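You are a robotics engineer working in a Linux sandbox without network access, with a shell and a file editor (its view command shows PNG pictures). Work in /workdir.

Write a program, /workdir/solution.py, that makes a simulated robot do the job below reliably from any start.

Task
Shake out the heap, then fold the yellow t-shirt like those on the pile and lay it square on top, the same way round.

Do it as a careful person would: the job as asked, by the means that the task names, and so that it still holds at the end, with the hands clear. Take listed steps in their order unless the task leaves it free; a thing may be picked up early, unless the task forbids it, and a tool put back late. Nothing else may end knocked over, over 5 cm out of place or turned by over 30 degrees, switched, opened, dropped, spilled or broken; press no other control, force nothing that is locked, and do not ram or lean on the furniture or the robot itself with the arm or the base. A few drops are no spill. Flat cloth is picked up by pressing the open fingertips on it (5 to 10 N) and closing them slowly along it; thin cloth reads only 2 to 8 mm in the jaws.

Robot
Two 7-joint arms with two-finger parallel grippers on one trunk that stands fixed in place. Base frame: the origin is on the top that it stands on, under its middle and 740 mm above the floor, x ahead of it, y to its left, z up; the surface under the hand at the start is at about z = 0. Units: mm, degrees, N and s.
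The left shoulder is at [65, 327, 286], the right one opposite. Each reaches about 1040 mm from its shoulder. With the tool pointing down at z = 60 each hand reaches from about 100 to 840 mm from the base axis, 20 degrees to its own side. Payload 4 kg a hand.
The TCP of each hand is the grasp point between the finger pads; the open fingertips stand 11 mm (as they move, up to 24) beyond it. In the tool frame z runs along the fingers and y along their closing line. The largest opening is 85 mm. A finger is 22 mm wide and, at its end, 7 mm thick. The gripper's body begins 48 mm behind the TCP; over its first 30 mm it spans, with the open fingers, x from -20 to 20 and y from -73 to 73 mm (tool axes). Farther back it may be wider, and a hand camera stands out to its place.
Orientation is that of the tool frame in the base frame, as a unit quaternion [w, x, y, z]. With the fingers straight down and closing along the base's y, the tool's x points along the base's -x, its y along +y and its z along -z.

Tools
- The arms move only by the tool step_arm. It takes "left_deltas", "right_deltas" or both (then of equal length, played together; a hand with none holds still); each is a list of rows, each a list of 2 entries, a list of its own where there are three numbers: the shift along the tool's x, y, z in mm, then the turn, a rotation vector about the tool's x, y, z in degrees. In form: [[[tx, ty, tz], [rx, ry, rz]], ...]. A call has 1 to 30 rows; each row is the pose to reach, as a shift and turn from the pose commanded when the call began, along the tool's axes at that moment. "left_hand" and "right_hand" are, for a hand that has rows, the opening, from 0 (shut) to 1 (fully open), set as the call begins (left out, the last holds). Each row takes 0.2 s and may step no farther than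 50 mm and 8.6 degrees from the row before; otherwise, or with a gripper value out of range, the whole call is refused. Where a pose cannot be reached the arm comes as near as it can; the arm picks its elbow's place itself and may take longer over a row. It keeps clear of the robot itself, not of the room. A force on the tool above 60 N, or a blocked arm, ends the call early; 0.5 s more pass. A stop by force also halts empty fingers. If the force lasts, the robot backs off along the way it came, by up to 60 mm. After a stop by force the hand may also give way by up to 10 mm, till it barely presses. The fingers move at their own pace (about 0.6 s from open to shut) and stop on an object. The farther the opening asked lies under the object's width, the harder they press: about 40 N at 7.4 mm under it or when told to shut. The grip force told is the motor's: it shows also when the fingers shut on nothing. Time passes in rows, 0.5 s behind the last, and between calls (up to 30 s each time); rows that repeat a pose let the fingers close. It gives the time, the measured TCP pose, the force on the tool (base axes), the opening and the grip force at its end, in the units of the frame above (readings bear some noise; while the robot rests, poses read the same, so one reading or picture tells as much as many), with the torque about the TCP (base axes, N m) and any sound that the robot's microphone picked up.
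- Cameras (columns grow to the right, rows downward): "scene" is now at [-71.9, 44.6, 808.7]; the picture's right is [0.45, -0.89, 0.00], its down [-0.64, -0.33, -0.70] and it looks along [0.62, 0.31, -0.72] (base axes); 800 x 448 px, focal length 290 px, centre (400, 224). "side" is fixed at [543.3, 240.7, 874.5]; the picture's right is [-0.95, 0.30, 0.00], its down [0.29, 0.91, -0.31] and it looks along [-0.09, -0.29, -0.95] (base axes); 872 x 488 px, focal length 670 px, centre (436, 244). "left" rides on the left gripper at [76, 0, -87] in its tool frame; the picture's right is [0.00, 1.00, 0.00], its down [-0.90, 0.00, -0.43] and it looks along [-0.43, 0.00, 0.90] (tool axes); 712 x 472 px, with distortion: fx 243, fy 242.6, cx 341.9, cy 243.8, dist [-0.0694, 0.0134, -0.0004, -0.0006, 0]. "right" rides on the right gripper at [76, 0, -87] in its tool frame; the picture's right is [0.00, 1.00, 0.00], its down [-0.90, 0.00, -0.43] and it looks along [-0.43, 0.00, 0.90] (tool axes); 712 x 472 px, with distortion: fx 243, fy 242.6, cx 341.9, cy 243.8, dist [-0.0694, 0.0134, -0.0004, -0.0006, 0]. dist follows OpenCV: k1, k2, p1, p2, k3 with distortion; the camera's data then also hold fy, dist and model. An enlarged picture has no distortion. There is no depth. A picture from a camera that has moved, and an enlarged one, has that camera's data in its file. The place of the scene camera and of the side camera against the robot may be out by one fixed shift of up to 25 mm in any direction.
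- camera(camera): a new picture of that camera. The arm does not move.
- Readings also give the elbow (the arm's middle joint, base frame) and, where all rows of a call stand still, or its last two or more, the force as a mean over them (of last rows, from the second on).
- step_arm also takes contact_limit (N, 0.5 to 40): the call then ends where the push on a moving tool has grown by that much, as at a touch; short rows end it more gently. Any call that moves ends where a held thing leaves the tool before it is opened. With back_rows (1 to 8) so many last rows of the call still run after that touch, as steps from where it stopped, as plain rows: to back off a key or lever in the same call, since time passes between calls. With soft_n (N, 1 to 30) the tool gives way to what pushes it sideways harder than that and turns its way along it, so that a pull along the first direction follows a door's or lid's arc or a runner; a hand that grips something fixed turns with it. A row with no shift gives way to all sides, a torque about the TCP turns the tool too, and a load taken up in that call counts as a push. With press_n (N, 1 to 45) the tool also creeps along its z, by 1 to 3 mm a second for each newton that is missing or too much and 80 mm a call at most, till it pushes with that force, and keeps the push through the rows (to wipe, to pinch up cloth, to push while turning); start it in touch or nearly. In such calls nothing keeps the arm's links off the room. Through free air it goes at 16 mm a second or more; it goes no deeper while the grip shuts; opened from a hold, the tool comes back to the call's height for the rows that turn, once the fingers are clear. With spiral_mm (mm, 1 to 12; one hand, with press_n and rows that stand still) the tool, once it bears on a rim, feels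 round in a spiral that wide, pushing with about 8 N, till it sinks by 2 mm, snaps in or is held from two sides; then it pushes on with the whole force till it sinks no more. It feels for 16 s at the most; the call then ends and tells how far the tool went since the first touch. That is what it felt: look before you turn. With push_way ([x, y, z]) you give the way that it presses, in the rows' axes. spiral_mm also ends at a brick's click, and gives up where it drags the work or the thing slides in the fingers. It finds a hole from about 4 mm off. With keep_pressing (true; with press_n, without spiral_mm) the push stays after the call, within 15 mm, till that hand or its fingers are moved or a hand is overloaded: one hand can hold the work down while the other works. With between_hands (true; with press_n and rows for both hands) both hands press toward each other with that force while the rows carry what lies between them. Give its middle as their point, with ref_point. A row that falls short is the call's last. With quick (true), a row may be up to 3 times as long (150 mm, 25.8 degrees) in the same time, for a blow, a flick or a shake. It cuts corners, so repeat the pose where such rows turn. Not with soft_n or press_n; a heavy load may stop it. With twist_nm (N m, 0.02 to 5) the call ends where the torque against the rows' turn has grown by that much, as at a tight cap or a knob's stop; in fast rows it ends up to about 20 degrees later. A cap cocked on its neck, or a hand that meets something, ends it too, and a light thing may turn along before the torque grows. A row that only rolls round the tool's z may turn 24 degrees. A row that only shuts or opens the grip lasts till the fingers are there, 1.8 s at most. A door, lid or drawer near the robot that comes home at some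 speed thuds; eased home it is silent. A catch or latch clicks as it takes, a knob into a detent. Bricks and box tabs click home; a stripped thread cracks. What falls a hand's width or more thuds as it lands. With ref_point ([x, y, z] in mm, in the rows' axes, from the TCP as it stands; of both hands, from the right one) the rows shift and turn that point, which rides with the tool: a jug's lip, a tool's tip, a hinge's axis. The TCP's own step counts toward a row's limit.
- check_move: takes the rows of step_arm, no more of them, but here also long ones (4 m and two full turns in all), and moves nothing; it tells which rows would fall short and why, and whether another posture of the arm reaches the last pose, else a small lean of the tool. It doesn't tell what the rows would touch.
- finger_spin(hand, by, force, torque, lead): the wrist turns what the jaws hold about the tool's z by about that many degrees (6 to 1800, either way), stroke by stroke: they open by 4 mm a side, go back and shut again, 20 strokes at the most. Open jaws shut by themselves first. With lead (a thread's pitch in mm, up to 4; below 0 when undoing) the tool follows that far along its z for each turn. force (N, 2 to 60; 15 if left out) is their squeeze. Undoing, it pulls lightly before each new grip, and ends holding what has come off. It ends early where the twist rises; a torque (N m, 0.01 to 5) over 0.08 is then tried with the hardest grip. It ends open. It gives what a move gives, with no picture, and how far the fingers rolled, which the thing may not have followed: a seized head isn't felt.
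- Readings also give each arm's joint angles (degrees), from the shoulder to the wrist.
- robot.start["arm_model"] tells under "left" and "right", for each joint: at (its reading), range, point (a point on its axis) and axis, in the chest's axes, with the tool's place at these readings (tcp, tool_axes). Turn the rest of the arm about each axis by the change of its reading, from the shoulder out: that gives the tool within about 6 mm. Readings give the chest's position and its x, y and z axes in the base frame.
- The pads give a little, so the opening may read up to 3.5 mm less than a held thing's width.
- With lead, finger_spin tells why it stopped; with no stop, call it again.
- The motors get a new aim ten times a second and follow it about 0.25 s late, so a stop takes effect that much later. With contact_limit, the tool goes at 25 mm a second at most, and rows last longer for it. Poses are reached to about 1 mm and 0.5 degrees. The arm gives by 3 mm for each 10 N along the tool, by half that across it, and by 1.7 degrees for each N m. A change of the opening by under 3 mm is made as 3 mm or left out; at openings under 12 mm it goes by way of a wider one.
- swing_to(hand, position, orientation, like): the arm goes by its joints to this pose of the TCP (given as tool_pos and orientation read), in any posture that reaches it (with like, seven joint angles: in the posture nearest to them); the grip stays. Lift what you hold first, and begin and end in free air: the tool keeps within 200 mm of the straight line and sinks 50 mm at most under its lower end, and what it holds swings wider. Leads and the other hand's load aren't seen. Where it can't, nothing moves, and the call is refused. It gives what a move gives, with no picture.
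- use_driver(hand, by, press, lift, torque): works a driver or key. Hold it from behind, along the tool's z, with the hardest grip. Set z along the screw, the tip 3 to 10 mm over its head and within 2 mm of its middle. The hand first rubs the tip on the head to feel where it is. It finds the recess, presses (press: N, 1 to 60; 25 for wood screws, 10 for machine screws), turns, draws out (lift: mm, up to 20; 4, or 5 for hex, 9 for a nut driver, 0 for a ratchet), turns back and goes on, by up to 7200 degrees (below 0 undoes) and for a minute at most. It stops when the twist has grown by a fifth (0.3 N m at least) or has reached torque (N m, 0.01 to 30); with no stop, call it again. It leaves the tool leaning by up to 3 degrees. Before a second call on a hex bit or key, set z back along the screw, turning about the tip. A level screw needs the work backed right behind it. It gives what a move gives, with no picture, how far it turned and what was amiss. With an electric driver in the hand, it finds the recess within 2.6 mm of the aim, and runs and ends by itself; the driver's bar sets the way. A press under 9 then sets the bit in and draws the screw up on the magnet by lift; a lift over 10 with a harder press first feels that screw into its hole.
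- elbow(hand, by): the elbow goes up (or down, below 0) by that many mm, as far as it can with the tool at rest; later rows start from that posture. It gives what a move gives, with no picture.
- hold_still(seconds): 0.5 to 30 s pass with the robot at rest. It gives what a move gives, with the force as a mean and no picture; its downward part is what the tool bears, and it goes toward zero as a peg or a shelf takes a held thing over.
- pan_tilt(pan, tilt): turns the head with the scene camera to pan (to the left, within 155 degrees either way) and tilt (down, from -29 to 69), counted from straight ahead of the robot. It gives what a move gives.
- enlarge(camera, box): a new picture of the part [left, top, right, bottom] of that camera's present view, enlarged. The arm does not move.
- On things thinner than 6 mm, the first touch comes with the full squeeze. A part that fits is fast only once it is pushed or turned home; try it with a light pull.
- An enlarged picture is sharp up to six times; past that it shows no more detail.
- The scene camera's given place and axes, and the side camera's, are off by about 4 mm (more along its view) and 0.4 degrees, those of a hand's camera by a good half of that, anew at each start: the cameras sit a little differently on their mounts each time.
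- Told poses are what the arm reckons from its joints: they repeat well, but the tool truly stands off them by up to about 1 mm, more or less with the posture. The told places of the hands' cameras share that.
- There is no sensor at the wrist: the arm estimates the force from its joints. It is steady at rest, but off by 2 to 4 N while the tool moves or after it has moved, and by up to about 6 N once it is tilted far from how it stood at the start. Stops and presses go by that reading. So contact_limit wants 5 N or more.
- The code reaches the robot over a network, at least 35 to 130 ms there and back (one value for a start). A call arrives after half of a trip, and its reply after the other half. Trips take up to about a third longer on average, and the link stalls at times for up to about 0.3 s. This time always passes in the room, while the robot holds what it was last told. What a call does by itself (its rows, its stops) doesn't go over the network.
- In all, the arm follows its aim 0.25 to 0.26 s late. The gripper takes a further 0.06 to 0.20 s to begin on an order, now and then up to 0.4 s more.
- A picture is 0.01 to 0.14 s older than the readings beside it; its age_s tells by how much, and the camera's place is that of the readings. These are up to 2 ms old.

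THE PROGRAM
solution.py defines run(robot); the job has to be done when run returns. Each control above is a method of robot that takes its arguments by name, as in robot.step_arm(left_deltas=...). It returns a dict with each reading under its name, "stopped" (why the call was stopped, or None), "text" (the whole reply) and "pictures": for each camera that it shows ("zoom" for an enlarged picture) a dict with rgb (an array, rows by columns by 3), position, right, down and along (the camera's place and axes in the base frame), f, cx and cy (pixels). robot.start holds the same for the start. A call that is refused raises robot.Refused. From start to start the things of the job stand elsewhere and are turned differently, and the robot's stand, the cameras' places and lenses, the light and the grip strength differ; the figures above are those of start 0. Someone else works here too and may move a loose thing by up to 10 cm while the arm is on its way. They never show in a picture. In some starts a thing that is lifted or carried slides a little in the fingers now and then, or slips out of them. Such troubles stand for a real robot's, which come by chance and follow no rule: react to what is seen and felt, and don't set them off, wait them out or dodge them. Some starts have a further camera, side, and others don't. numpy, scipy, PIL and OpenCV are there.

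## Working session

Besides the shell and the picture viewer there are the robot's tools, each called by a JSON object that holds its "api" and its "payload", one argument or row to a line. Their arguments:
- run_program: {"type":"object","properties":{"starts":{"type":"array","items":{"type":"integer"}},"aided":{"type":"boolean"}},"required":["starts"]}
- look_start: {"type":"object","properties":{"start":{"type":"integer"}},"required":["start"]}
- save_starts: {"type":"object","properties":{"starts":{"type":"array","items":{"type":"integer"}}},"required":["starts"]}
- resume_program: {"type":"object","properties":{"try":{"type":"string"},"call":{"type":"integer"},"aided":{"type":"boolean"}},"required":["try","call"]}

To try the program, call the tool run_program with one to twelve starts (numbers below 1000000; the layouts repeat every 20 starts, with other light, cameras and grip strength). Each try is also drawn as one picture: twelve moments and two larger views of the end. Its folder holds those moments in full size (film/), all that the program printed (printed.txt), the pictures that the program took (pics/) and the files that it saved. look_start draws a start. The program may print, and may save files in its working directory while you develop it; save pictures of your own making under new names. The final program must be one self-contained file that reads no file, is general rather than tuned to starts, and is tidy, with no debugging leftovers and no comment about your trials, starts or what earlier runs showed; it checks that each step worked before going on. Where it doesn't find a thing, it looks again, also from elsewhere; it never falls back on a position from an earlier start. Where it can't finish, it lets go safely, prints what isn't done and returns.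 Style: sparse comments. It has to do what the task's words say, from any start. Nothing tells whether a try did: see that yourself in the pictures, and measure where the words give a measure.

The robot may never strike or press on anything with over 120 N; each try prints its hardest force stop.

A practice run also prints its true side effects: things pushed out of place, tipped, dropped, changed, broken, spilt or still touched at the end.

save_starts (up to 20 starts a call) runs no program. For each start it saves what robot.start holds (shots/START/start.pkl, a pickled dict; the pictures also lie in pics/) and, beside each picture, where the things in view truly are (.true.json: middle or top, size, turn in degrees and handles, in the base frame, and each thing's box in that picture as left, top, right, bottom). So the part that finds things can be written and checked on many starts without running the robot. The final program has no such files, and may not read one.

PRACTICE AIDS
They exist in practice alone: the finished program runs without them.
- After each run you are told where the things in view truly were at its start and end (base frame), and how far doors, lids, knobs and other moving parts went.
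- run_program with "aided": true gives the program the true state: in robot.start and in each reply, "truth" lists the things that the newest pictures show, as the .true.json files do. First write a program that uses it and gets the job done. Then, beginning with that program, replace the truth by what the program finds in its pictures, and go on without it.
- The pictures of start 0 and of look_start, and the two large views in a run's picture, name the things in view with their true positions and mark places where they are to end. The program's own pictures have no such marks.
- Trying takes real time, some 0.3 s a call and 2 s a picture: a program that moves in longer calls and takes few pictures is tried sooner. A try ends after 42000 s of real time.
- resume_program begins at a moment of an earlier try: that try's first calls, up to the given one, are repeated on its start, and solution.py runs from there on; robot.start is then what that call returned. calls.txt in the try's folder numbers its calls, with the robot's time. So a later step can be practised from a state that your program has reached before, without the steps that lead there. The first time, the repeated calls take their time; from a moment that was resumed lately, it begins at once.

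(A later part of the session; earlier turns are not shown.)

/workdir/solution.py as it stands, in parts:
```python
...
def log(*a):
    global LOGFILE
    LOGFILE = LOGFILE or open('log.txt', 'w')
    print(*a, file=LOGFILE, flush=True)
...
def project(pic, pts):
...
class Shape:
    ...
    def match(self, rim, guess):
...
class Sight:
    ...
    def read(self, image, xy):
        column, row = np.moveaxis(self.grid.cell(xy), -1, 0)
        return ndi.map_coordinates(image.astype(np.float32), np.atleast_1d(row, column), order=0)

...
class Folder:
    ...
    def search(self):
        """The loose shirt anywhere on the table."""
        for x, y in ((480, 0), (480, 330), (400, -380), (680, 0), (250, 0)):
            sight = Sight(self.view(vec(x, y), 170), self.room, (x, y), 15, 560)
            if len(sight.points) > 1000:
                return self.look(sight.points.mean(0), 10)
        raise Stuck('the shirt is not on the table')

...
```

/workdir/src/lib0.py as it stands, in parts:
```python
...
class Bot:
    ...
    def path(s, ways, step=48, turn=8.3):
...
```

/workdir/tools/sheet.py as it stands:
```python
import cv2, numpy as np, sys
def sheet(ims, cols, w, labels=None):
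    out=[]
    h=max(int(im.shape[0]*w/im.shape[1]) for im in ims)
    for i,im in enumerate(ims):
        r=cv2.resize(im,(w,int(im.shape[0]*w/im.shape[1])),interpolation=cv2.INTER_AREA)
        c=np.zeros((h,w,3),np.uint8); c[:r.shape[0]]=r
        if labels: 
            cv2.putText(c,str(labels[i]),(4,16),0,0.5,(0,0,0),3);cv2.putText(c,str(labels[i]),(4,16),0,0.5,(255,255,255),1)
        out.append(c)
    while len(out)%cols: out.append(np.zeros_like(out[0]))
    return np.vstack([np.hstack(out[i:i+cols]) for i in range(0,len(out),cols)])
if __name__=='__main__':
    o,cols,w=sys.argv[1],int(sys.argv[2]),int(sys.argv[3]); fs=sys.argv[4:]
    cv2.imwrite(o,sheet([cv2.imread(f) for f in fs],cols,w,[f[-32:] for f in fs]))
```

View /workdir/v/a.png

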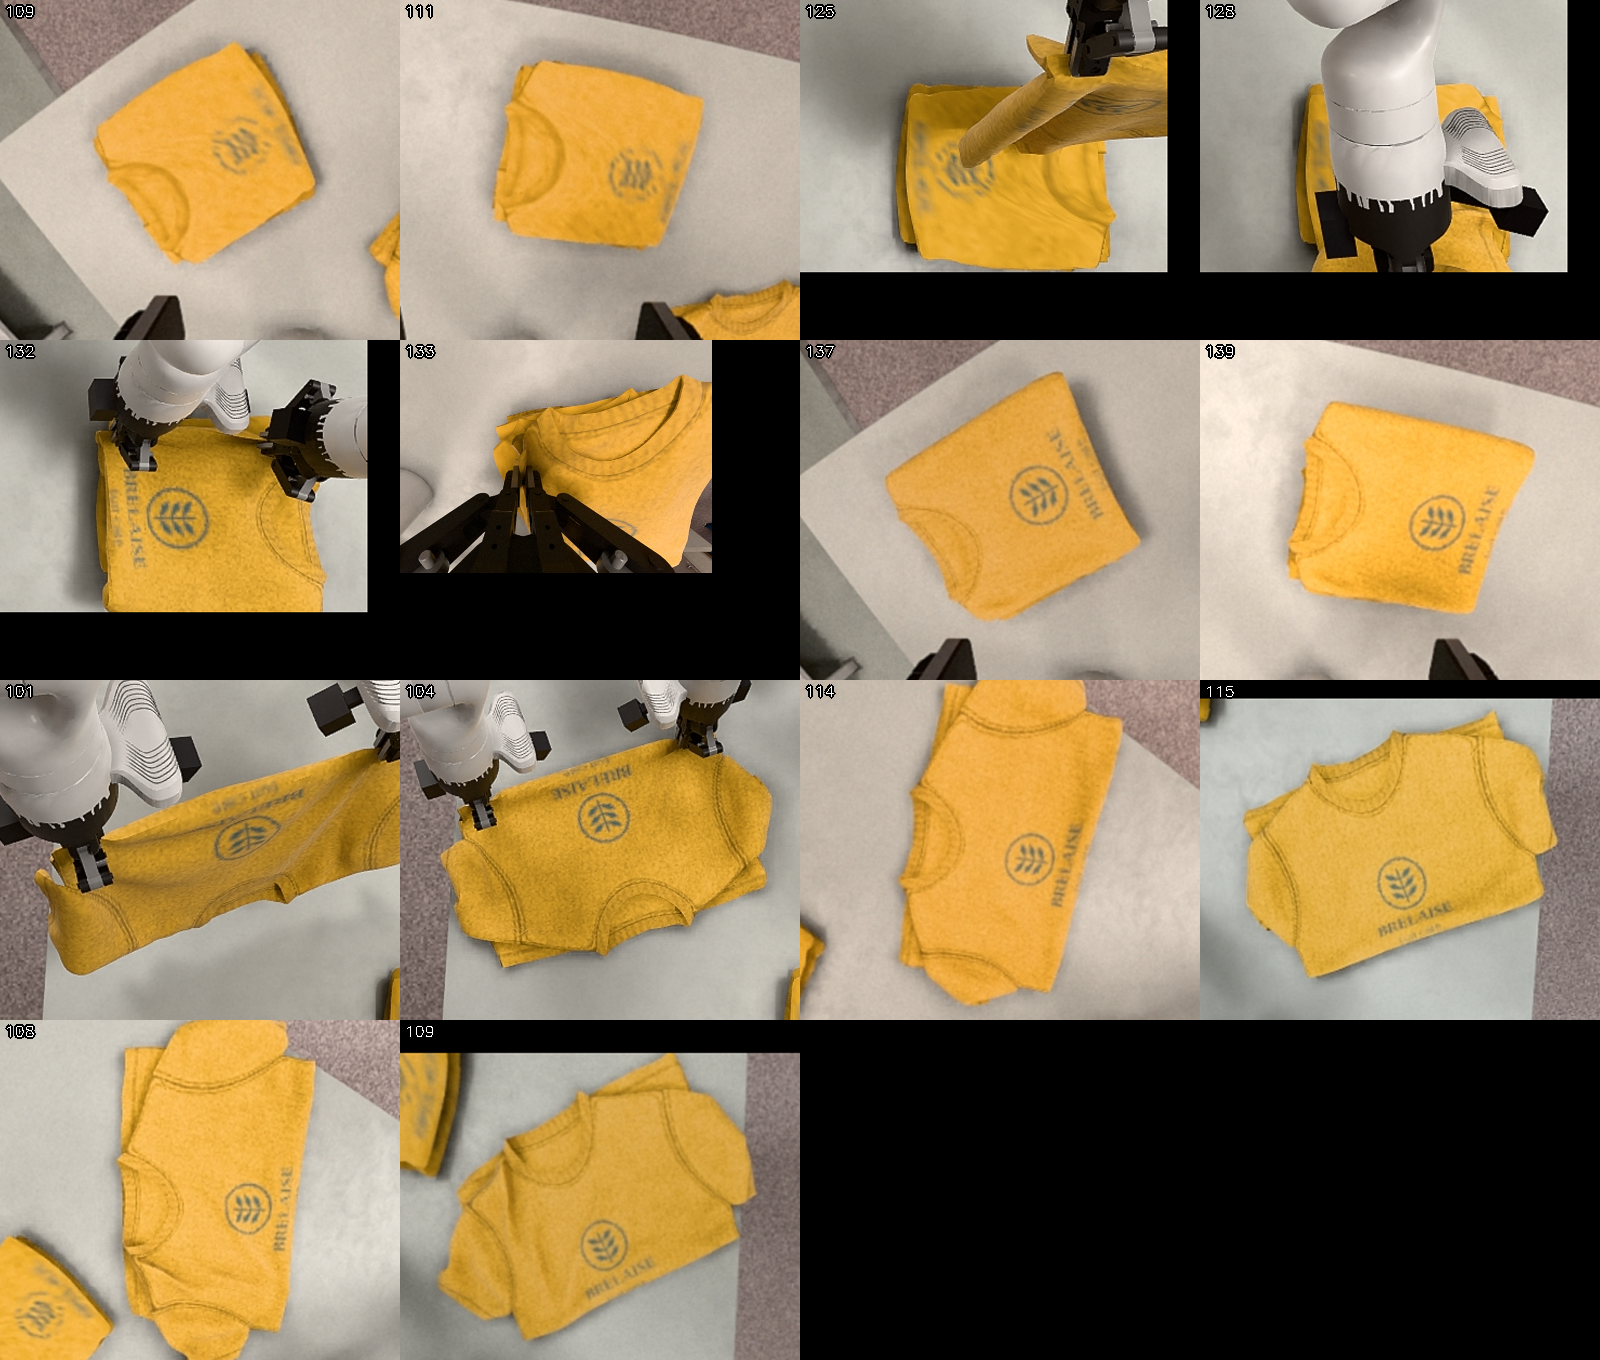

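```bash
cd /workdir && cat > tools/tails.py <<'E'
"tails.py out run...: the picture before each tail pinch, with the pinch marked"
import sys,re,glob,cv2,numpy as np; sys.path[:0]=['/workdir','/workdir/tools']
import solution as S; from tops import pic; from sheet import sheet
def shots(run):
    "log call number -> picture number"
    L=open(f'/workdir/runs/{run}/log.txt').read().split('\n'); m={}
    files=sorted(f.split('/')[-1] for f in glob.glob(f'/workdir/runs/{run}/pics/*.png'))
    cams=[(i,l) for i,l in enumerate(L) if re.match(r'  #\d+ camera ',l)]
    calls=[l for l in open(f'/workdir/runs/{run}/calls.txt')]
    fs=[f for f in files if int(f[:3])>0]
    return L,cams,fs
if __name__=='__main__':
    ims=[];lab=[]
    for run in sys.argv[2:]:
        L,cams,fs=shots(run)
        k=len(fs)-1
        for i,l in reversed(cams):
            while k>=0 and l.split()[2] not in fs[k]: k-=1
            f=fs[k]; k-=1
            nxt=[x for x in L[i+1:i+9] if 'take_tail/pinch' in x]
            if l.split()[2] in('left','right') and nxt and 'sight' in L[i+1]:
                xy=np.array(re.search(r'[LR]\[([^\]]*)\]',nxt[1]).group(1).split(),float); xy[2]=5
                p=pic(run,f[:3]); im=p['rgb'][...,::-1].copy(); u,v=S.project(p,xy); cv2.circle(im,(int(u),int(v)),3,(255,0,0),-1)
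                ims.insert(0,cv2.warpAffine(im,np.array([[1.1,0,160-1.1*u],[0,1.1,150-1.1*v]]),(320,300),flags=cv2.INTER_CUBIC)); lab.insert(0,run[9:]+' '+f[:3]+' '+re.findall(r'w[\d.]+',nxt[-1])[0])
    cv2.imwrite(sys.argv[1],sheet(ims,5,320,lab))
E
python3 tools/tails.py v/a.png 011_start109 011_start106 011_start105 011_start103 011_start101 011_start100; grep -h 'take_pair/pinch 1 ' runs/011_start10*/log.txt | sed 's/q\[[^]]*\]//g' | cut -c1-150; head -30 runs/011_start109/calls.txt | cut -c1-100 | tail -8
```

```text
  #88 t=144.3 take_pair/pinch 1 L[490. 338.  30.] F[-0. -1.  0.] w44.0  R[448. -58.  30.] F[-1.  2.  0.] w44.4   
  #91 t=147.2 take_pair/pinch 1 L[488. 338.  30.] F[-1. -1. -0.] w6.4  R[448. -60.  31.] F[-1.  2.  0.] w3.6   
  #60 t=95.4 take_pair/pinch 1 L[522. 428.  31.] F[ 0.  0. -0.] w4.0  R[568. 161.  28.] F[-1.  2.  2.] w4.0   
  #76 t=124.8 take_pair/pinch 1 L[406. 269.  31.] F[ 0. -1. -0.] w4.0  R[531.  17.  31.] F[-0.  0.  0.] w4.0   
  #125 t=204.6 take_pair/pinch 1 L[227.  94.  31.] F[-0.  1.  0.] w3.2  R[581. 102.  28.] F[-0.  0.  2.] w3.2   
  #59 t=94.3 take_pair/pinch 1 L[629. -20.  30.] F[-1. -0.  2.] w3.6  R[ 449. -222.   30.] F[ 1. -0. -2.] w3.6   
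  #76 t=125.7 take_pair/pinch 1 L[384. 114.  69.] F[-1. -1. -0.] w2.4  R[630.   2.  29.] F[ 2. -0. -2.] w3.2   
  #127 t=211.7 take_pair/pinch 1 L[ 181. -107.   29.] F[-1. -1.  0.] w3.6  R[549. -65.  28.] F[ 1.  0. -0.] w3.2   
  #145 t=245.4 take_pair/pinch 1 L[412. 168.  33.] F[-0. -2.  2.] w2.4  R[602. -28.  28.] F[ 1. -1. -1.] w3.2   
  #90 t=152.7 take_pair/pinch 1 L[407. 279.  30.] F[ 0. -0. -1.] w3.6  R[473.  15.  30.] F[0. 1. 1.] w3.2   
  #106 t=182.4 take_pair/pinch 1 L[294.  53.  30.] F[ 0. -1. -2.] w2.8  R[ 221. -198.   34.] F[-0.  1.  0.] w2.8   
  #60 t=99.6 take_pair/pinch 1 L[470. 537.  27.] F[ 1.  2. -2.] w3.5  R[464.  49.  30.] F[ 0. -1.  2.] w3.2   
  #78 t=131.3 take_pair/pinch 1 L[471. 357.  29.] F[ 2.  2. -3.] w3.5  R[459.  76.  30.] F[ 1. -1.  1.] w3.2   
23 38.6 s step_arm
24 40.2 s step_arm
25 41.2 s step_arm
26 43.1 s step_arm
27 43.9 s step_arm
28 45.2 s step_arm
29 46.4 s step_arm
30 50.6 s step_armTraceback (most recent call last):
  File "/workdir/tools/tails.py", line 22, in <module>
    xy=np.array(re.search(r'[LR]\[([^\]]*)\]',nxt[1]).group(1).split(),float); xy[2]=5
                                              ~~~^^^
IndexError: list index out of range
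```

View /workdir/v/a.png

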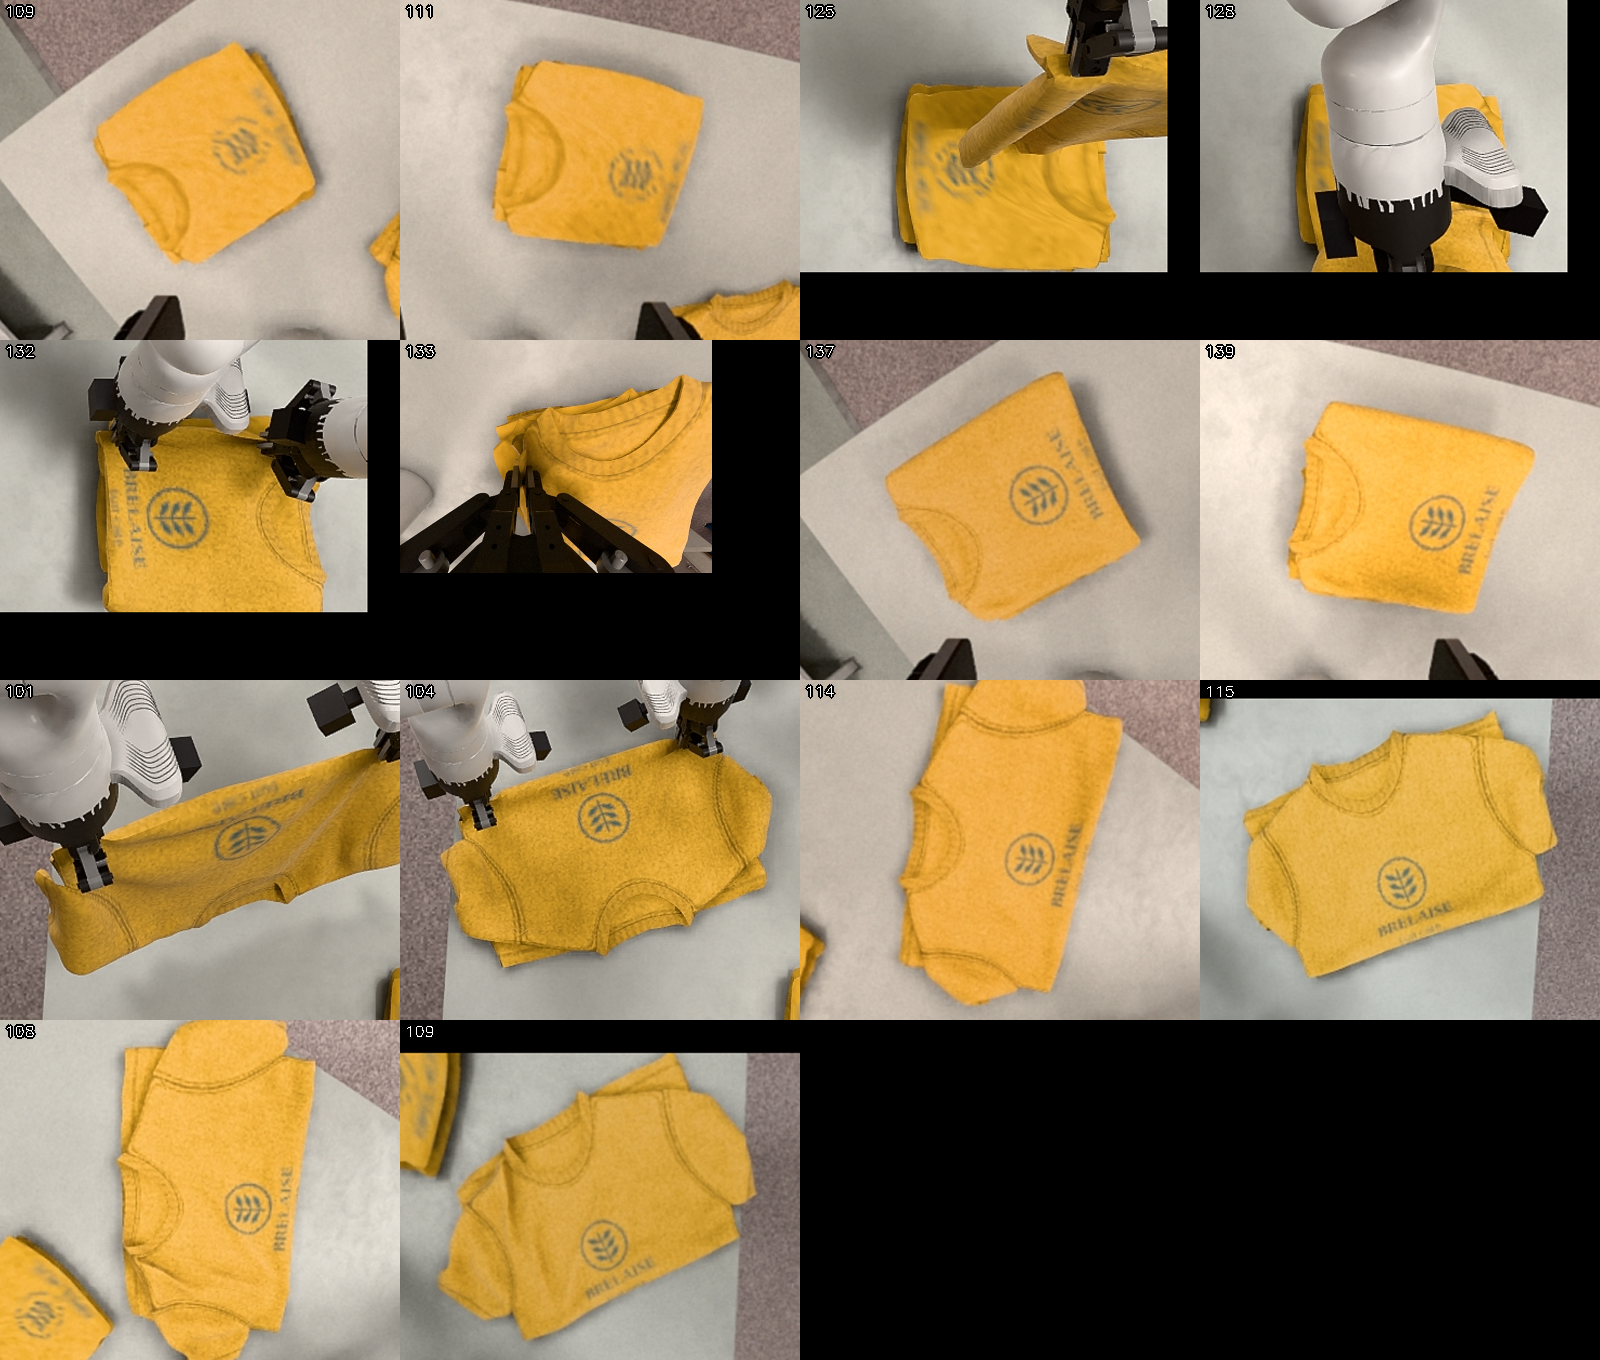

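```bash
cd /workdir && sed -i "s/if l.split()\[2\] in('left','right') and nxt and/if l.split()[2] in('left','right') and len(nxt)>1 and/" tools/tails.py && python3 tools/tails.py v/t.png 011_start109 011_start106 011_start105 011_start103 011_start101 011_start100 && echo ok
```

```text
ok
```

View /workdir/v/t.png

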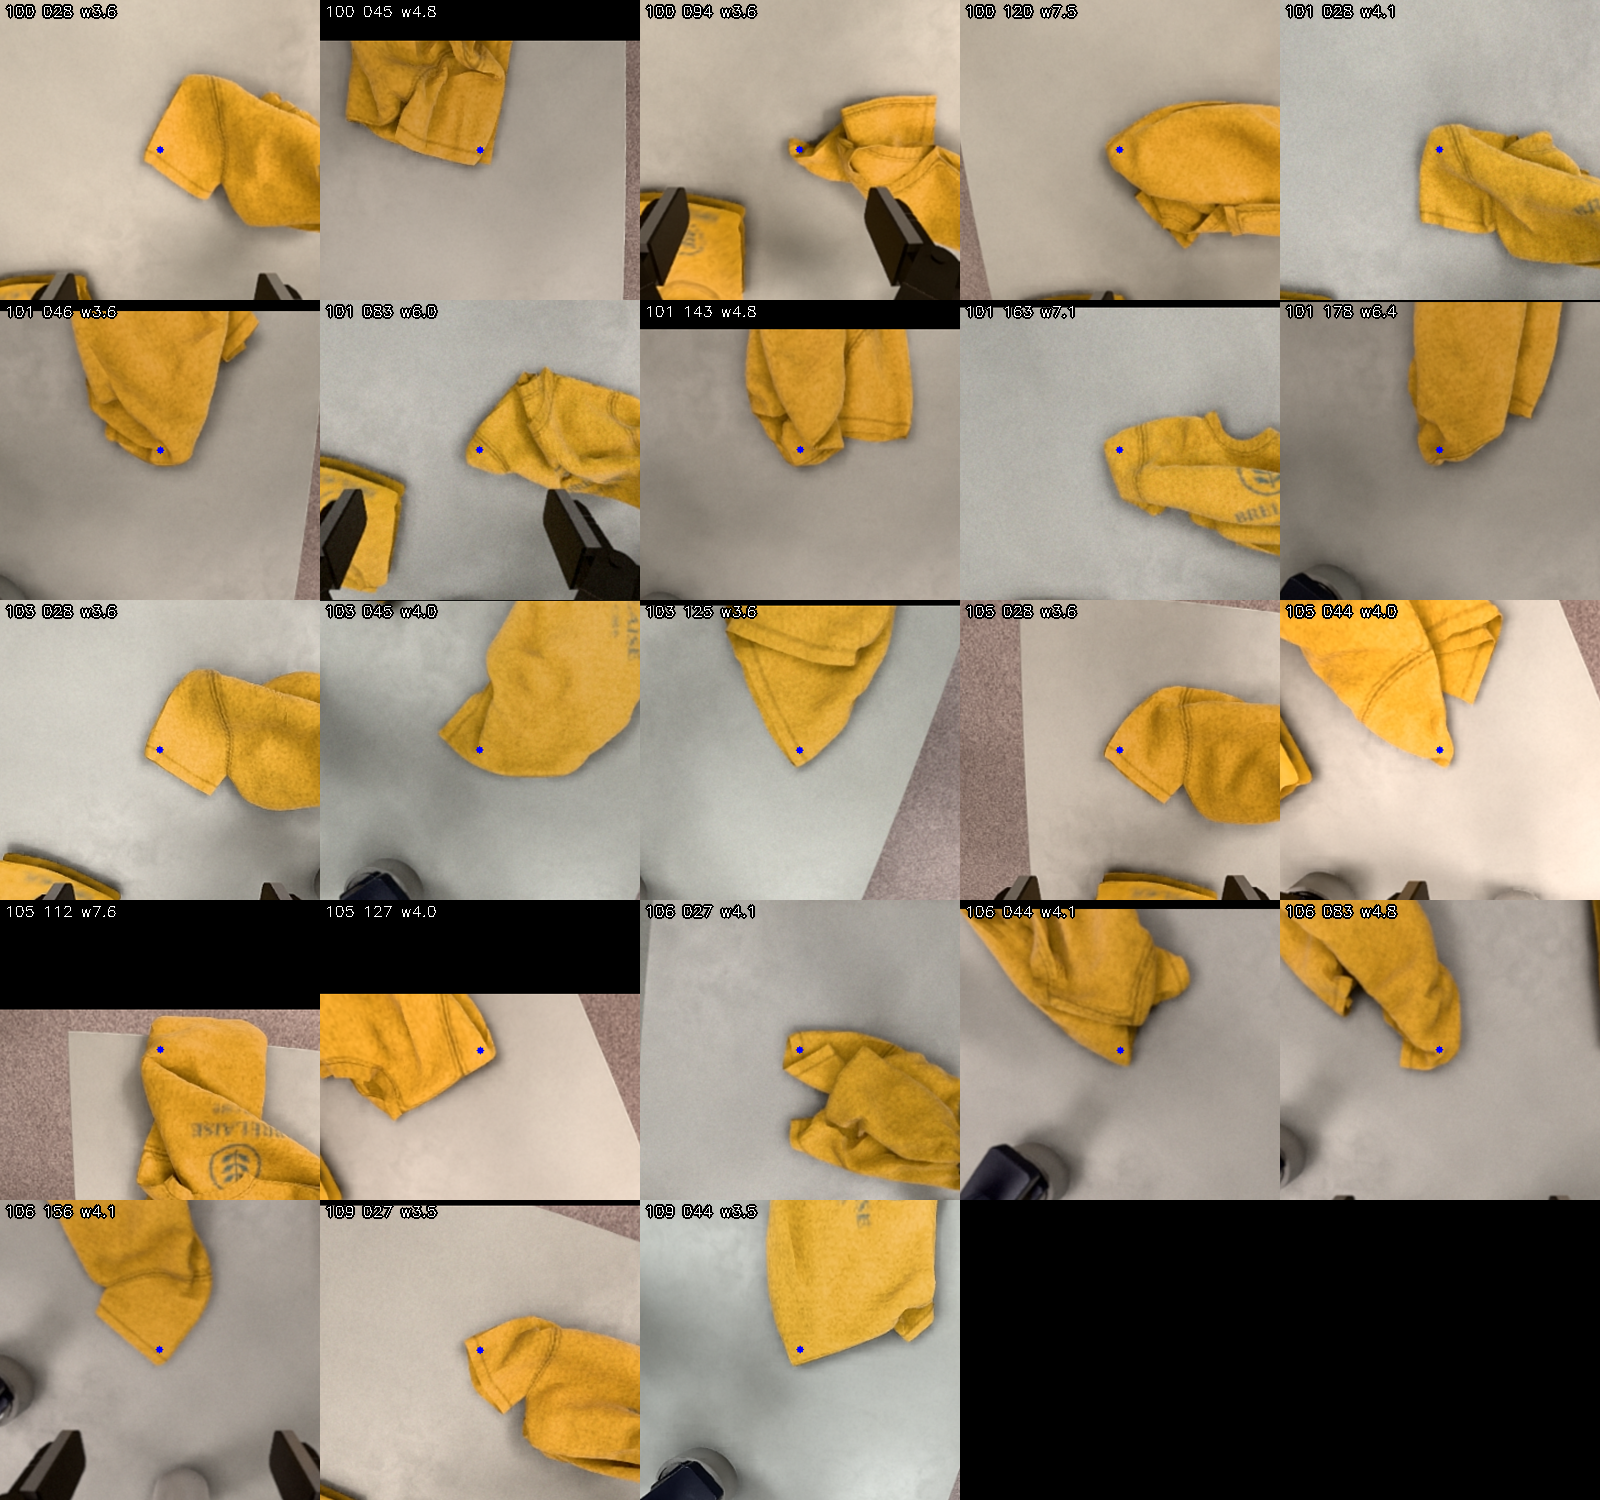

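```bash
cd /workdir && for s in 109 106 101 103; do echo == $s; awk '/plan ends/{exit} {print}' runs/011_start$s/log.txt | grep -A1 -E 'take_tail [0-9]+ |take_tail/pinch 1 ' | grep -v '^--' | tail -12 | sed 's/q\[[^]]*\]//g; s/F\[[^]]*\]//g; s/ C \[.*//' | cut -c1-170; done
```

```text
== 109
  #20 camera side truth [[302, 107, 3], [279, 24, 23], [280, 63, 2], [423, 115, 1]] [234, -11, 1] 0.23 145.0
  #21 t=36.6 shake_out/take_tail 4 L[329. 168. 282.]  w85.1   
  #22 camera left truth [[302, 107, 3], [279, 24, 23], [280, 63, 2], [423, 115, 1]] [234, -11, 1] 0.23 145.0
  #27 t=43.9 take_tail/pinch 1 L[412. 108.  29.]  w3.5   
  #28 t=45.2 shake_out/release 1 R[201. -21. 132.]  w36.5   
  #30 t=50.6 shake_out/take_tail 14 L[228. -32. 641.]  w3.5  R[ 320. -480.  403.]  w85.1   
  #31 camera side truth [[246, -6, 274], [215, -3, 99], [299, -53, 145], [238, -30, 628]] [252, -27, 381] 0.11 635.0
  #32 t=55.1 shake_out/take_tail 15 L[564. 293. 193.]  w3.5   
  #33 camera side truth [[404, 140, 12], [284, 107, 2], [374, 31, 1], [572, 300, 180]] [423, 179, 26] 0.31 184.0
  #34 t=57.8 shake_out/take_tail 6 R[245. -47. 283.]  w85.1   
  #35 camera side truth [[404, 140, 12], [284, 107, 2], [374, 31, 1], [572, 300, 180]] [423, 179, 26] 0.31 184.0
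  #41 t=64.4 take_tail/pinch 1 R[231.  67.  32.]  w3.5   
== 106
  #20 camera side truth [[317, 109, 2], [280, 3, 36], [252, 45, 1], [409, 46, 6]] [190, -33, 2] 0.21 143.0
  #21 t=40.7 shake_out/take_tail 4 L[338. 147. 282.]  w85.3   
  #22 camera left truth [[317, 109, 2], [280, 3, 36], [252, 45, 1], [409, 46, 6]] [190, -33, 2] 0.21 144.0
  #27 t=47.4 take_tail/pinch 1 L[388.  51.  30.]  w4.1   
  #28 t=48.7 shake_out/release 1 R[194. -29. 132.]  w36.0   
  #30 t=54.2 shake_out/take_tail 17 L[ 275. -161.  640.]  w4.3  R[ 321. -480.  403.]  w85.3   
  #31 camera side truth [[282, -247, 301], [303, -92, 103], [298, -186, 118], [278, -185, 624]] [209, -203, 375] 0.1 642.0
  #32 t=58.1 shake_out/take_tail 15 L[320. 305. 193.]  w4.1   
  #33 camera side truth [[373, 160, 11], [249, 86, 1], [332, 5, 8], [318, 291, 167]] [255, 146, 34] 0.25 190.0
  #34 t=60.5 shake_out/take_tail 5 R[ 240. -148.  282.]  w85.3   
  #35 camera side truth [[372, 160, 11], [249, 86, 1], [332, 5, 8], [318, 291, 167]] [255, 146, 35] 0.25 189.0
  #41 t=67.3 take_tail/pinch 1 R[224.  15.  31.]  w4.1   
== 101
  #20 camera side truth [[254, 0, 2], [267, -56, 30], [270, -107, 1], [376, 80, 1]] [356, -92, 2] 0.22 146.0
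  #21 t=39.3 shake_out/take_tail 5 L[355.  76. 282.]  w85.3   
  #22 camera side truth [[254, 0, 2], [267, -56, 30], [270, -107, 1], [376, 80, 1]] [356, -92, 2] 0.22 146.0
  #28 t=46.7 take_tail/pinch 1 L[422.  13.  30.]  w4.1   
  #29 t=48.0 shake_out/release 1 R[ 204. -109.  131.]  w36.0   
  #31 t=53.1 shake_out/take_tail 13 L[ 265. -124.  639.]  w4.1  R[ 322. -480.  402.]  w85.3   
  #32 camera side truth [[335, -114, 269], [228, -114, 135], [308, -168, 247], [300, -149, 557]] [257, -133, 495] 0.13 646.0
  #33 t=57.5 shake_out/take_tail 15 L[606. 202. 193.]  w4.1   
  #34 camera side truth [[478, 119, 2], [311, 10, 2], [466, -12, 1], [613, 218, 100]] [578, 158, 38] 0.3 198.0
  #35 t=59.2 shake_out/take_tail 5 R[ 272. -126.  285.]  w85.3   
  #36 camera side truth [[478, 119, 2], [311, 10, 2], [466, -12, 1], [613, 218, 100]] [578, 158, 39] 0.3 198.0
  #42 t=65.8 take_tail/pinch 1 R[342. -45.  30.]  w3.6   
== 103
  #20 camera side truth [[233, 43, 2], [240, -33, 27], [186, -66, 1], [361, 101, 10]] [259, -75, 2] 0.23 141.0
  #21 t=36.6 shake_out/take_tail 5 L[292. 124. 284.]  w85.1   
  #22 camera side truth [[233, 43, 2], [240, -33, 27], [186, -66, 1], [361, 101, 10]] [259, -75, 2] 0.23 141.0
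  #28 t=44.2 take_tail/pinch 1 L[349.  89.  31.]  w3.6   
  #29 t=45.5 shake_out/release 1 R[169. -91. 131.]  w36.4   
  #31 t=50.7 shake_out/take_tail 13 L[217.  -9. 642.]  w3.6  R[ 321. -479.  405.]  w85.1   
  #32 camera side truth [[253, 13, 260], [190, 50, 88], [304, -22, 130], [235, -2, 628]] [206, 47, 378] 0.11 636.0
  #33 t=54.5 shake_out/take_tail 15 L[583. 286. 191.]  w3.6   
  #34 camera side truth [[409, 154, 8], [206, 137, 3], [382, 57, 1], [597, 298, 178]] [485, 215, 21] 0.34 184.0
  #35 t=56.4 shake_out/take_tail 6 R[240. -30. 285.]  w85.1   
  #36 camera side truth [[409, 154, 8], [206, 137, 3], [382, 57, 1], [597, 298, 179]] [485, 215, 21] 0.34 185.0
  #42 t=64.5 take_tail/pinch 1 R[231.  91.  31.]  w4.0   
```

```bash
cd /workdir && cat > tools/drift.py <<'E'
"drift.py run hand: elbow swivel along the log"
import sys,re,numpy as np
def rows(run,h):
    for l in open(f'/workdir/runs/{run}/log.txt'):
        m=re.search(h+r'\[([^\]]*)\] F\[[^\]]*\] w[\d.]+ q\[([^\]]*)\]',l)
        if m: yield l.split()[0],l.split()[2],np.array(m.group(1).split(),float),np.array(m.group(2).split(),float)
if __name__=='__main__':
  for run in sys.argv[1:]:
    for h,s in(('L',-1),('R',1)):
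        out=[];last=None
        for n,who,p,q in rows(run,h):
            if last is None or abs(q[:3]-last).max()>14: out.append(f"{n}{who.split('/')[-1][:4]}({np.hypot(p[0]-65,p[1]+s*327):.0f},{p[2]:.0f},h{s*np.degrees(np.arctan2(p[1]+s*327,p[0]-65)):.0f}):{q[0]:.0f},{q[1]:.0f},{q[2]:.0f}"); last=q[:3]
        print(run,h,' '.join(out))
E
python3 tools/drift.py 011_start100 | cut -c1-1500; python3 tools/drift.py 011_start103 | grep ' R ' | cut -c1-2600
```

```text
011_start100 L #1surv(265,444,h-1):3,-6,3 #8surv(506,472,h12):9,25,-6 #11take(299,404,h-31):-17,-2,12 #21take(434,281,h41):23,18,-24 #24pinc(485,181,h40):61,33,33 #31take(535,640,h65):57,21,-23 #33take(582,193,h16):8,44,-18 #43carr(392,420,h32):42,12,13 #48spre(469,383,h6):18,23,19 #49spre(250,34,h65):67,30,4 #52rele(254,127,h74):83,11,11 #53view(358,424,h34):62,2,29 #56pinc(244,264,h70):73,-2,9 #57pinc(243,198,h70):170,-20,92 #58view(375,426,h21):139,-33,73 #64take(297,404,h-31):91,-46,54 #74take(483,283,h26):161,-50,88 #77pinc(416,180,h31):165,-40,109 #78pinc(415,30,h31):174,-54,125 #82carr(399,420,h33):168,-19,118 #83stre(303,419,h21):136,4,124 #87spre(464,383,h5):152,-30,121 #88spre(258,109,h44):175,-23,124 #91rele(259,202,h43):142,-7,96 #92take(298,403,h-31):95,-49,51 #96take(433,283,h41):170,-48,81 #99pinc(521,180,h29):172,-54,109 #112take(512,326,h31):175,-49,94 #209take(474,396,h44):175,-34,94 #210with(475,144,h44):175,-56,99 #212with(297,403,h-31):95,-49,50
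011_start100 R #2surv(265,444,h-1):-4,-6,-3 #8surv(507,471,h13):9,25,-7 #11take(627,356,h36):33,45,-11 #13take(691,192,h37):34,60,-10 #17take(567,423,h40):37,37,-10 #19take(261,132,h46):34,12,-13 #31take(298,404,h-31):-2,-3,26 #35take(279,283,h37):25,-5,-10 #38pinc(423,180,h36):28,25,-11 #39pinc(422,31,h36):32,40,-6 #43carr(489,420,h20):6,29,-30 #48spre(682,381,h14):9,46,-25 #49spre(303,34,h2):-11,33,-17 #52rele(265,127,h-2):-30,16,-34 #53view(316,423,h24):-62,-9,-71 #56pinc(502,264,h37):-110,-46,-104 #58view(376,423,h21):-103,-15,-101 #61view(223,424,h24):-94,22,-141 #65pinc(282,264,h2):-64,38,-105 #66pinc(282,33,h2):-41,53,-66 #70take(693,634,h39):23,34,-63 #72take(256,191,h56):-14,21,-84 #82carr(489,419,h21):-6,47,-91 #83stre(512,418,h7):-15,42,-72 #87spre(684,382,h13):2,52,-64 #88spre(390,101,h5):-37,50,-69 #92take(568,423,h40):27,42,-51 #94take(260,132,h46):-1,21,-58 #105rele(260,224,h46):-27,8,-78 #106take(296,405,h-31):-56,-1,-25
011_start103 R #2surv(265,444,h-1):2,-6,2 #8surv(506,473,h13):11,25,-4 #11take(634,354,h48):45,44,-12 #13take(709,197,h48):46,61,-11 #17take(560,424,h55):50,37,-13 #19take(258,132,h67):50,12,-18 #31take(298,405,h-31):6,-3,33 #35take(345,285,h59):45,4,-15 #38pinc(450,182,h68):65,27,-4 #39pinc(451,30,h68):66,42,-3 #43carr(532,418,h43):39,34,-9 #48spre(567,384,h22):20,40,-8 #49spre(429,34,h67):61,40,-8 #53view(535,423,h46):45,29,-0 #56pinc(699,265,h44):42,54,-8 #57pinc(702,27,h44):42,73,-8 #61carr(500,490,h42):37,25,-13 #64spre(302,455,h54):36,0,-18 #65spre(743,32,h37):34,74,-9 #69view(430,423,h44):48,12,5 #72pinc(578,266,h36):58,46,52 #73pinc(580,27,h37):58,61,45 #82rele(443,128,h33):62,36,44 #83view(298,404,h-31):55,-14,69 #87view(344,426,h45):78,-0,34 #90take(295,404,h-31):50,-12,67 #100take(344,283,h59):82,3,25 #103pinc(450,180,h52):72,29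,30 #108carr(553,419,h45):53,36,25 #109stre(454,419,h40):56,21,27 #113spre(575,383,h23):30,41,24 #114spre(439,35,h67):79,41,18 #118view(534,423,h46):60,30,32 #121pinc(671,266,h40):47,55,35 #126carr(480,573,h28):53,20,52 #131spre(708,534,h18):32,36,49 #132spre(199,32,h43):69,35,35 #135rele(165,127,h51):98,15,58 #136view(366,425,h35):147,-25,78 #139pinc(382,364,h57):175,-21,96 #140view(376,424,h21):136,-26,80 #143view(277,423,h42):127,-24,52 #146take(297,403,h-31):83,-38,60 #156take(342,283,h60):162,-11,94 #163with(297,404,h-31):89,-44,55
```

```bash
cd /workdir && ls runs/011_start105/pics/*.png | sed 's/.*\///; s/.png//' | sed -n '20,50p' | tr '\n' ' '; head -3 runs/011_start105/log.txt | cut -c1-150; cat tools/plans.py; python3 tools/plans.py eshHSwW 4 5 8 14 17 2>&1 | tail -3
```

```text
065_left 066_right 077_side 081_side 085_left 087_right 099_side 107_side 109_side 111_side 112_left 123_side 125_side 127_right 138_side 142_side 147_left 148_right 159_side 163_side 168_left 169_right 178_side 181_side 186_left 187_right   #1 t=8.0 work/survey swing_to L[330. 330. 444.] F[ 0. -0.  1.] w85.2 q[-5. -5. -4. 86. -0. 99.  1.]  
  #2 t=15.7 work/survey swing_to R[ 330. -330.  444.] F[ 2. -0. -3.] w85.2 q[-2. -5. -2. 86.  0. 99.  1.]  
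  #3 t=16.9 work/survey pan_tilt  
import sys,time,numpy as np,cv2; sys.path[:0]=['/workdir','/workdir/tools']
import solution as S
from lays import room,R
from sheet import sheet
import os; os.chdir('/tmp'); S.log=lambda *a:None
class Stop(Exception): pass
ims=[]; H=dict(hem=S.HEM,sleeve=S.SLEEVE,shoulder=S.SHOULDER); M=np.array([-1,1]); k=.27
for i in map(int,sys.argv[2:] or range(20)):
  F=S.Folder(R); F.room=room(i); F.note_pile(F.room.pile); P=F.room.pile
  px=lambda p:np.round(np.c_[170-np.atleast_2d(p)[:,1]*k,260-np.atleast_2d(p)[:,0]*k]).astype(np.int32)
  g=np.stack(np.meshgrid(np.arange(340),np.arange(280)),-1); xy=np.dstack([(260-g[...,1])/k,(170-g[...,0])/k]); row=[]
  for mode in sys.argv[1]:
    im=np.full((280,340,3),60,np.uint8); im[F.room.inside(xy)>0]=230; im[P.distance(xy)<0]=(40,190,240)
    cv2.line(im,*map(tuple,px([P.frame(0,0),P.frame(0,115)])),(0,0,0),2)
    for b in(*F.room.bases.values(),(0,0)): cv2.circle(im,tuple(px(b)[0]),12,(90,90,90),-1)
    txt=mode; W=S.WAIST; then=[(W[0],W[1]),(W[1],W[0])]
    def draw(l,r,c,f,col):
        global txt
        txt+=f' {c:.0f}'
        if f:
            o=S.hanging(l,r).local(S.OUTLINE); o[:,0]=abs(o[:,0])-19; cv2.polylines(im,[px(f.place(o))],True,col,1)
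            for s,cc in((1,(0,160,0)),(-1,(160,0,160))): cv2.circle(im,tuple(px(f(0,s*S.norm(l-r)/2))[0]),3,cc,-1)
    if mode=='e':
        place=F.room.place; got=[]
        def spy(*a,**k): r=place(*a,**k); got.append(r); raise Stop
        F.room.place=spy
        try: F.spread_by_ends()
        except Stop: draw(H['sleeve'],H['sleeve']*M,*got[-1],(0,0,255))
        for h,col in(('left',(0,160,0)),('right',(160,0,160))):
            F.gripping={h}
            try: F.take_tail(620)
            except Stop: c,f=got[-1]; txt+=f' {h[0]}{c:.0f}'; cv2.arrowedLine(im,*map(tuple,px([f(0,0),f(0,470)])),col,1,tipLength=.05)
        del F.room.place
    elif mode=='w':
      for sense,col in((1,(0,0,255)),(-1,(255,0,0))):
        l,r=W; fs=sense*S.hanging(l,r).sense; best=[]
        for side in(1,-1):
            sp=F.crease(S.Frame(S.vec(0,S.MIDDLE),S.vec(1,0),S.vec(0,1)),side*fs,S.SIDE_CREASE); c,f=F.plan(l,r,sense,[(sp['left'],sp['right'])]); best.append((c+F.tuck_cost(side),c,f,side))
        _,c,f,side=min(best,key=lambda b:b[0]); draw(l,r,c,f,col); txt+='+-'[side<0]
      txt+=f' t{F.tuck_cost(1):.0f},{F.tuck_cost(-1):.0f}'
    else:
        l,r={'s':(H['sleeve'],H['sleeve']*M),'h':(H['hem'],H['hem']*M),'o':(H['shoulder'],H['shoulder']*M),'d':(H['hem'],H['sleeve']),'D':(H['sleeve'],H['hem'])}[mode]
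        for sense,col in((1,(0,0,255)),(-1,(255,0,0))): draw(l,r,*F.plan(l,r,sense,then),col)
    cv2.putText(im,f'{i}: '+txt,(4,18),0,.55,(255,255,255),2); ims.append(im); row.append(txt)
  print(i,row)
cv2.imwrite('/workdir/v/plans.png',sheet(ims[:30],5,340))
    l,r={'s':(H['sleeve'],H['sleeve']*M),'h':(H['hem'],H['hem']*M),'o':(H['shoulder'],H['shoulder']*M),'d':(H['hem'],H['sleeve']),'D':(H['sleeve'],H['hem'])}[mode]
        ~~~~~~~~~~~~~~~~~~~~~~~~~~~~~~~~~~~~~~~~~~~~~~~~~~~~~~~~~~~~~~~~~~~~~~~~~~~~~~~~~~~~~~~~~~~~~~~~~~~~~~~~~~~~~~~~~~~~~~~~~~~~~~~~~~~~~~~~~~~~~~~~~~~~~^^^^^^
KeyError: 'H'
```

```bash
cd /workdir && python3 tools/plans.py eshwd 4 5 8 14 17 16 2>&1 | tail -6; python3 tools/tops.py v/b.png c=430,-80 h=400 r=2 cols=4 011_start105 77 81 85,87 99 && python3 -c "
import cv2,numpy as np
a=cv2.imread('/workdir/v/plans.png');b=cv2.imread('/workdir/v/b.png');b=cv2.resize(b,(a.shape[1],b.shape[0]*a.shape[1]//b.shape[1]));cv2.imwrite('/workdir/v/c.png',np.vstack([a,b]))"
```

```text
4 ['e 8 l1 r0', 's 5 10', 'h 8 29', 'w 6+ 0+ t30,37', 'd 15 27']
5 ['e 11 l2 r1', 's 6 11', 'h 12 30', 'w 8+ 0+ t7,12', 'd 19 34']
8 ['e 5 l1 r0', 's 4 9', 'h 10 26', 'w 3+ 0+ t7,11', 'd 8 26']
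14 ['e 11 l2 r0', 's 6 10', 'h 14 29', 'w 8+ 0+ t11,16', 'd 17 35']
17 ['e 8 l2 r0', 's 6 10', 'h 15 30', 'w 7+ 0+ t4,10', 'd 16 35']
16 ['e 11 l3 r1', 's 16 17', 'h 14 21', 'w 2- 15+ t0,3', 'd 6 25']
```

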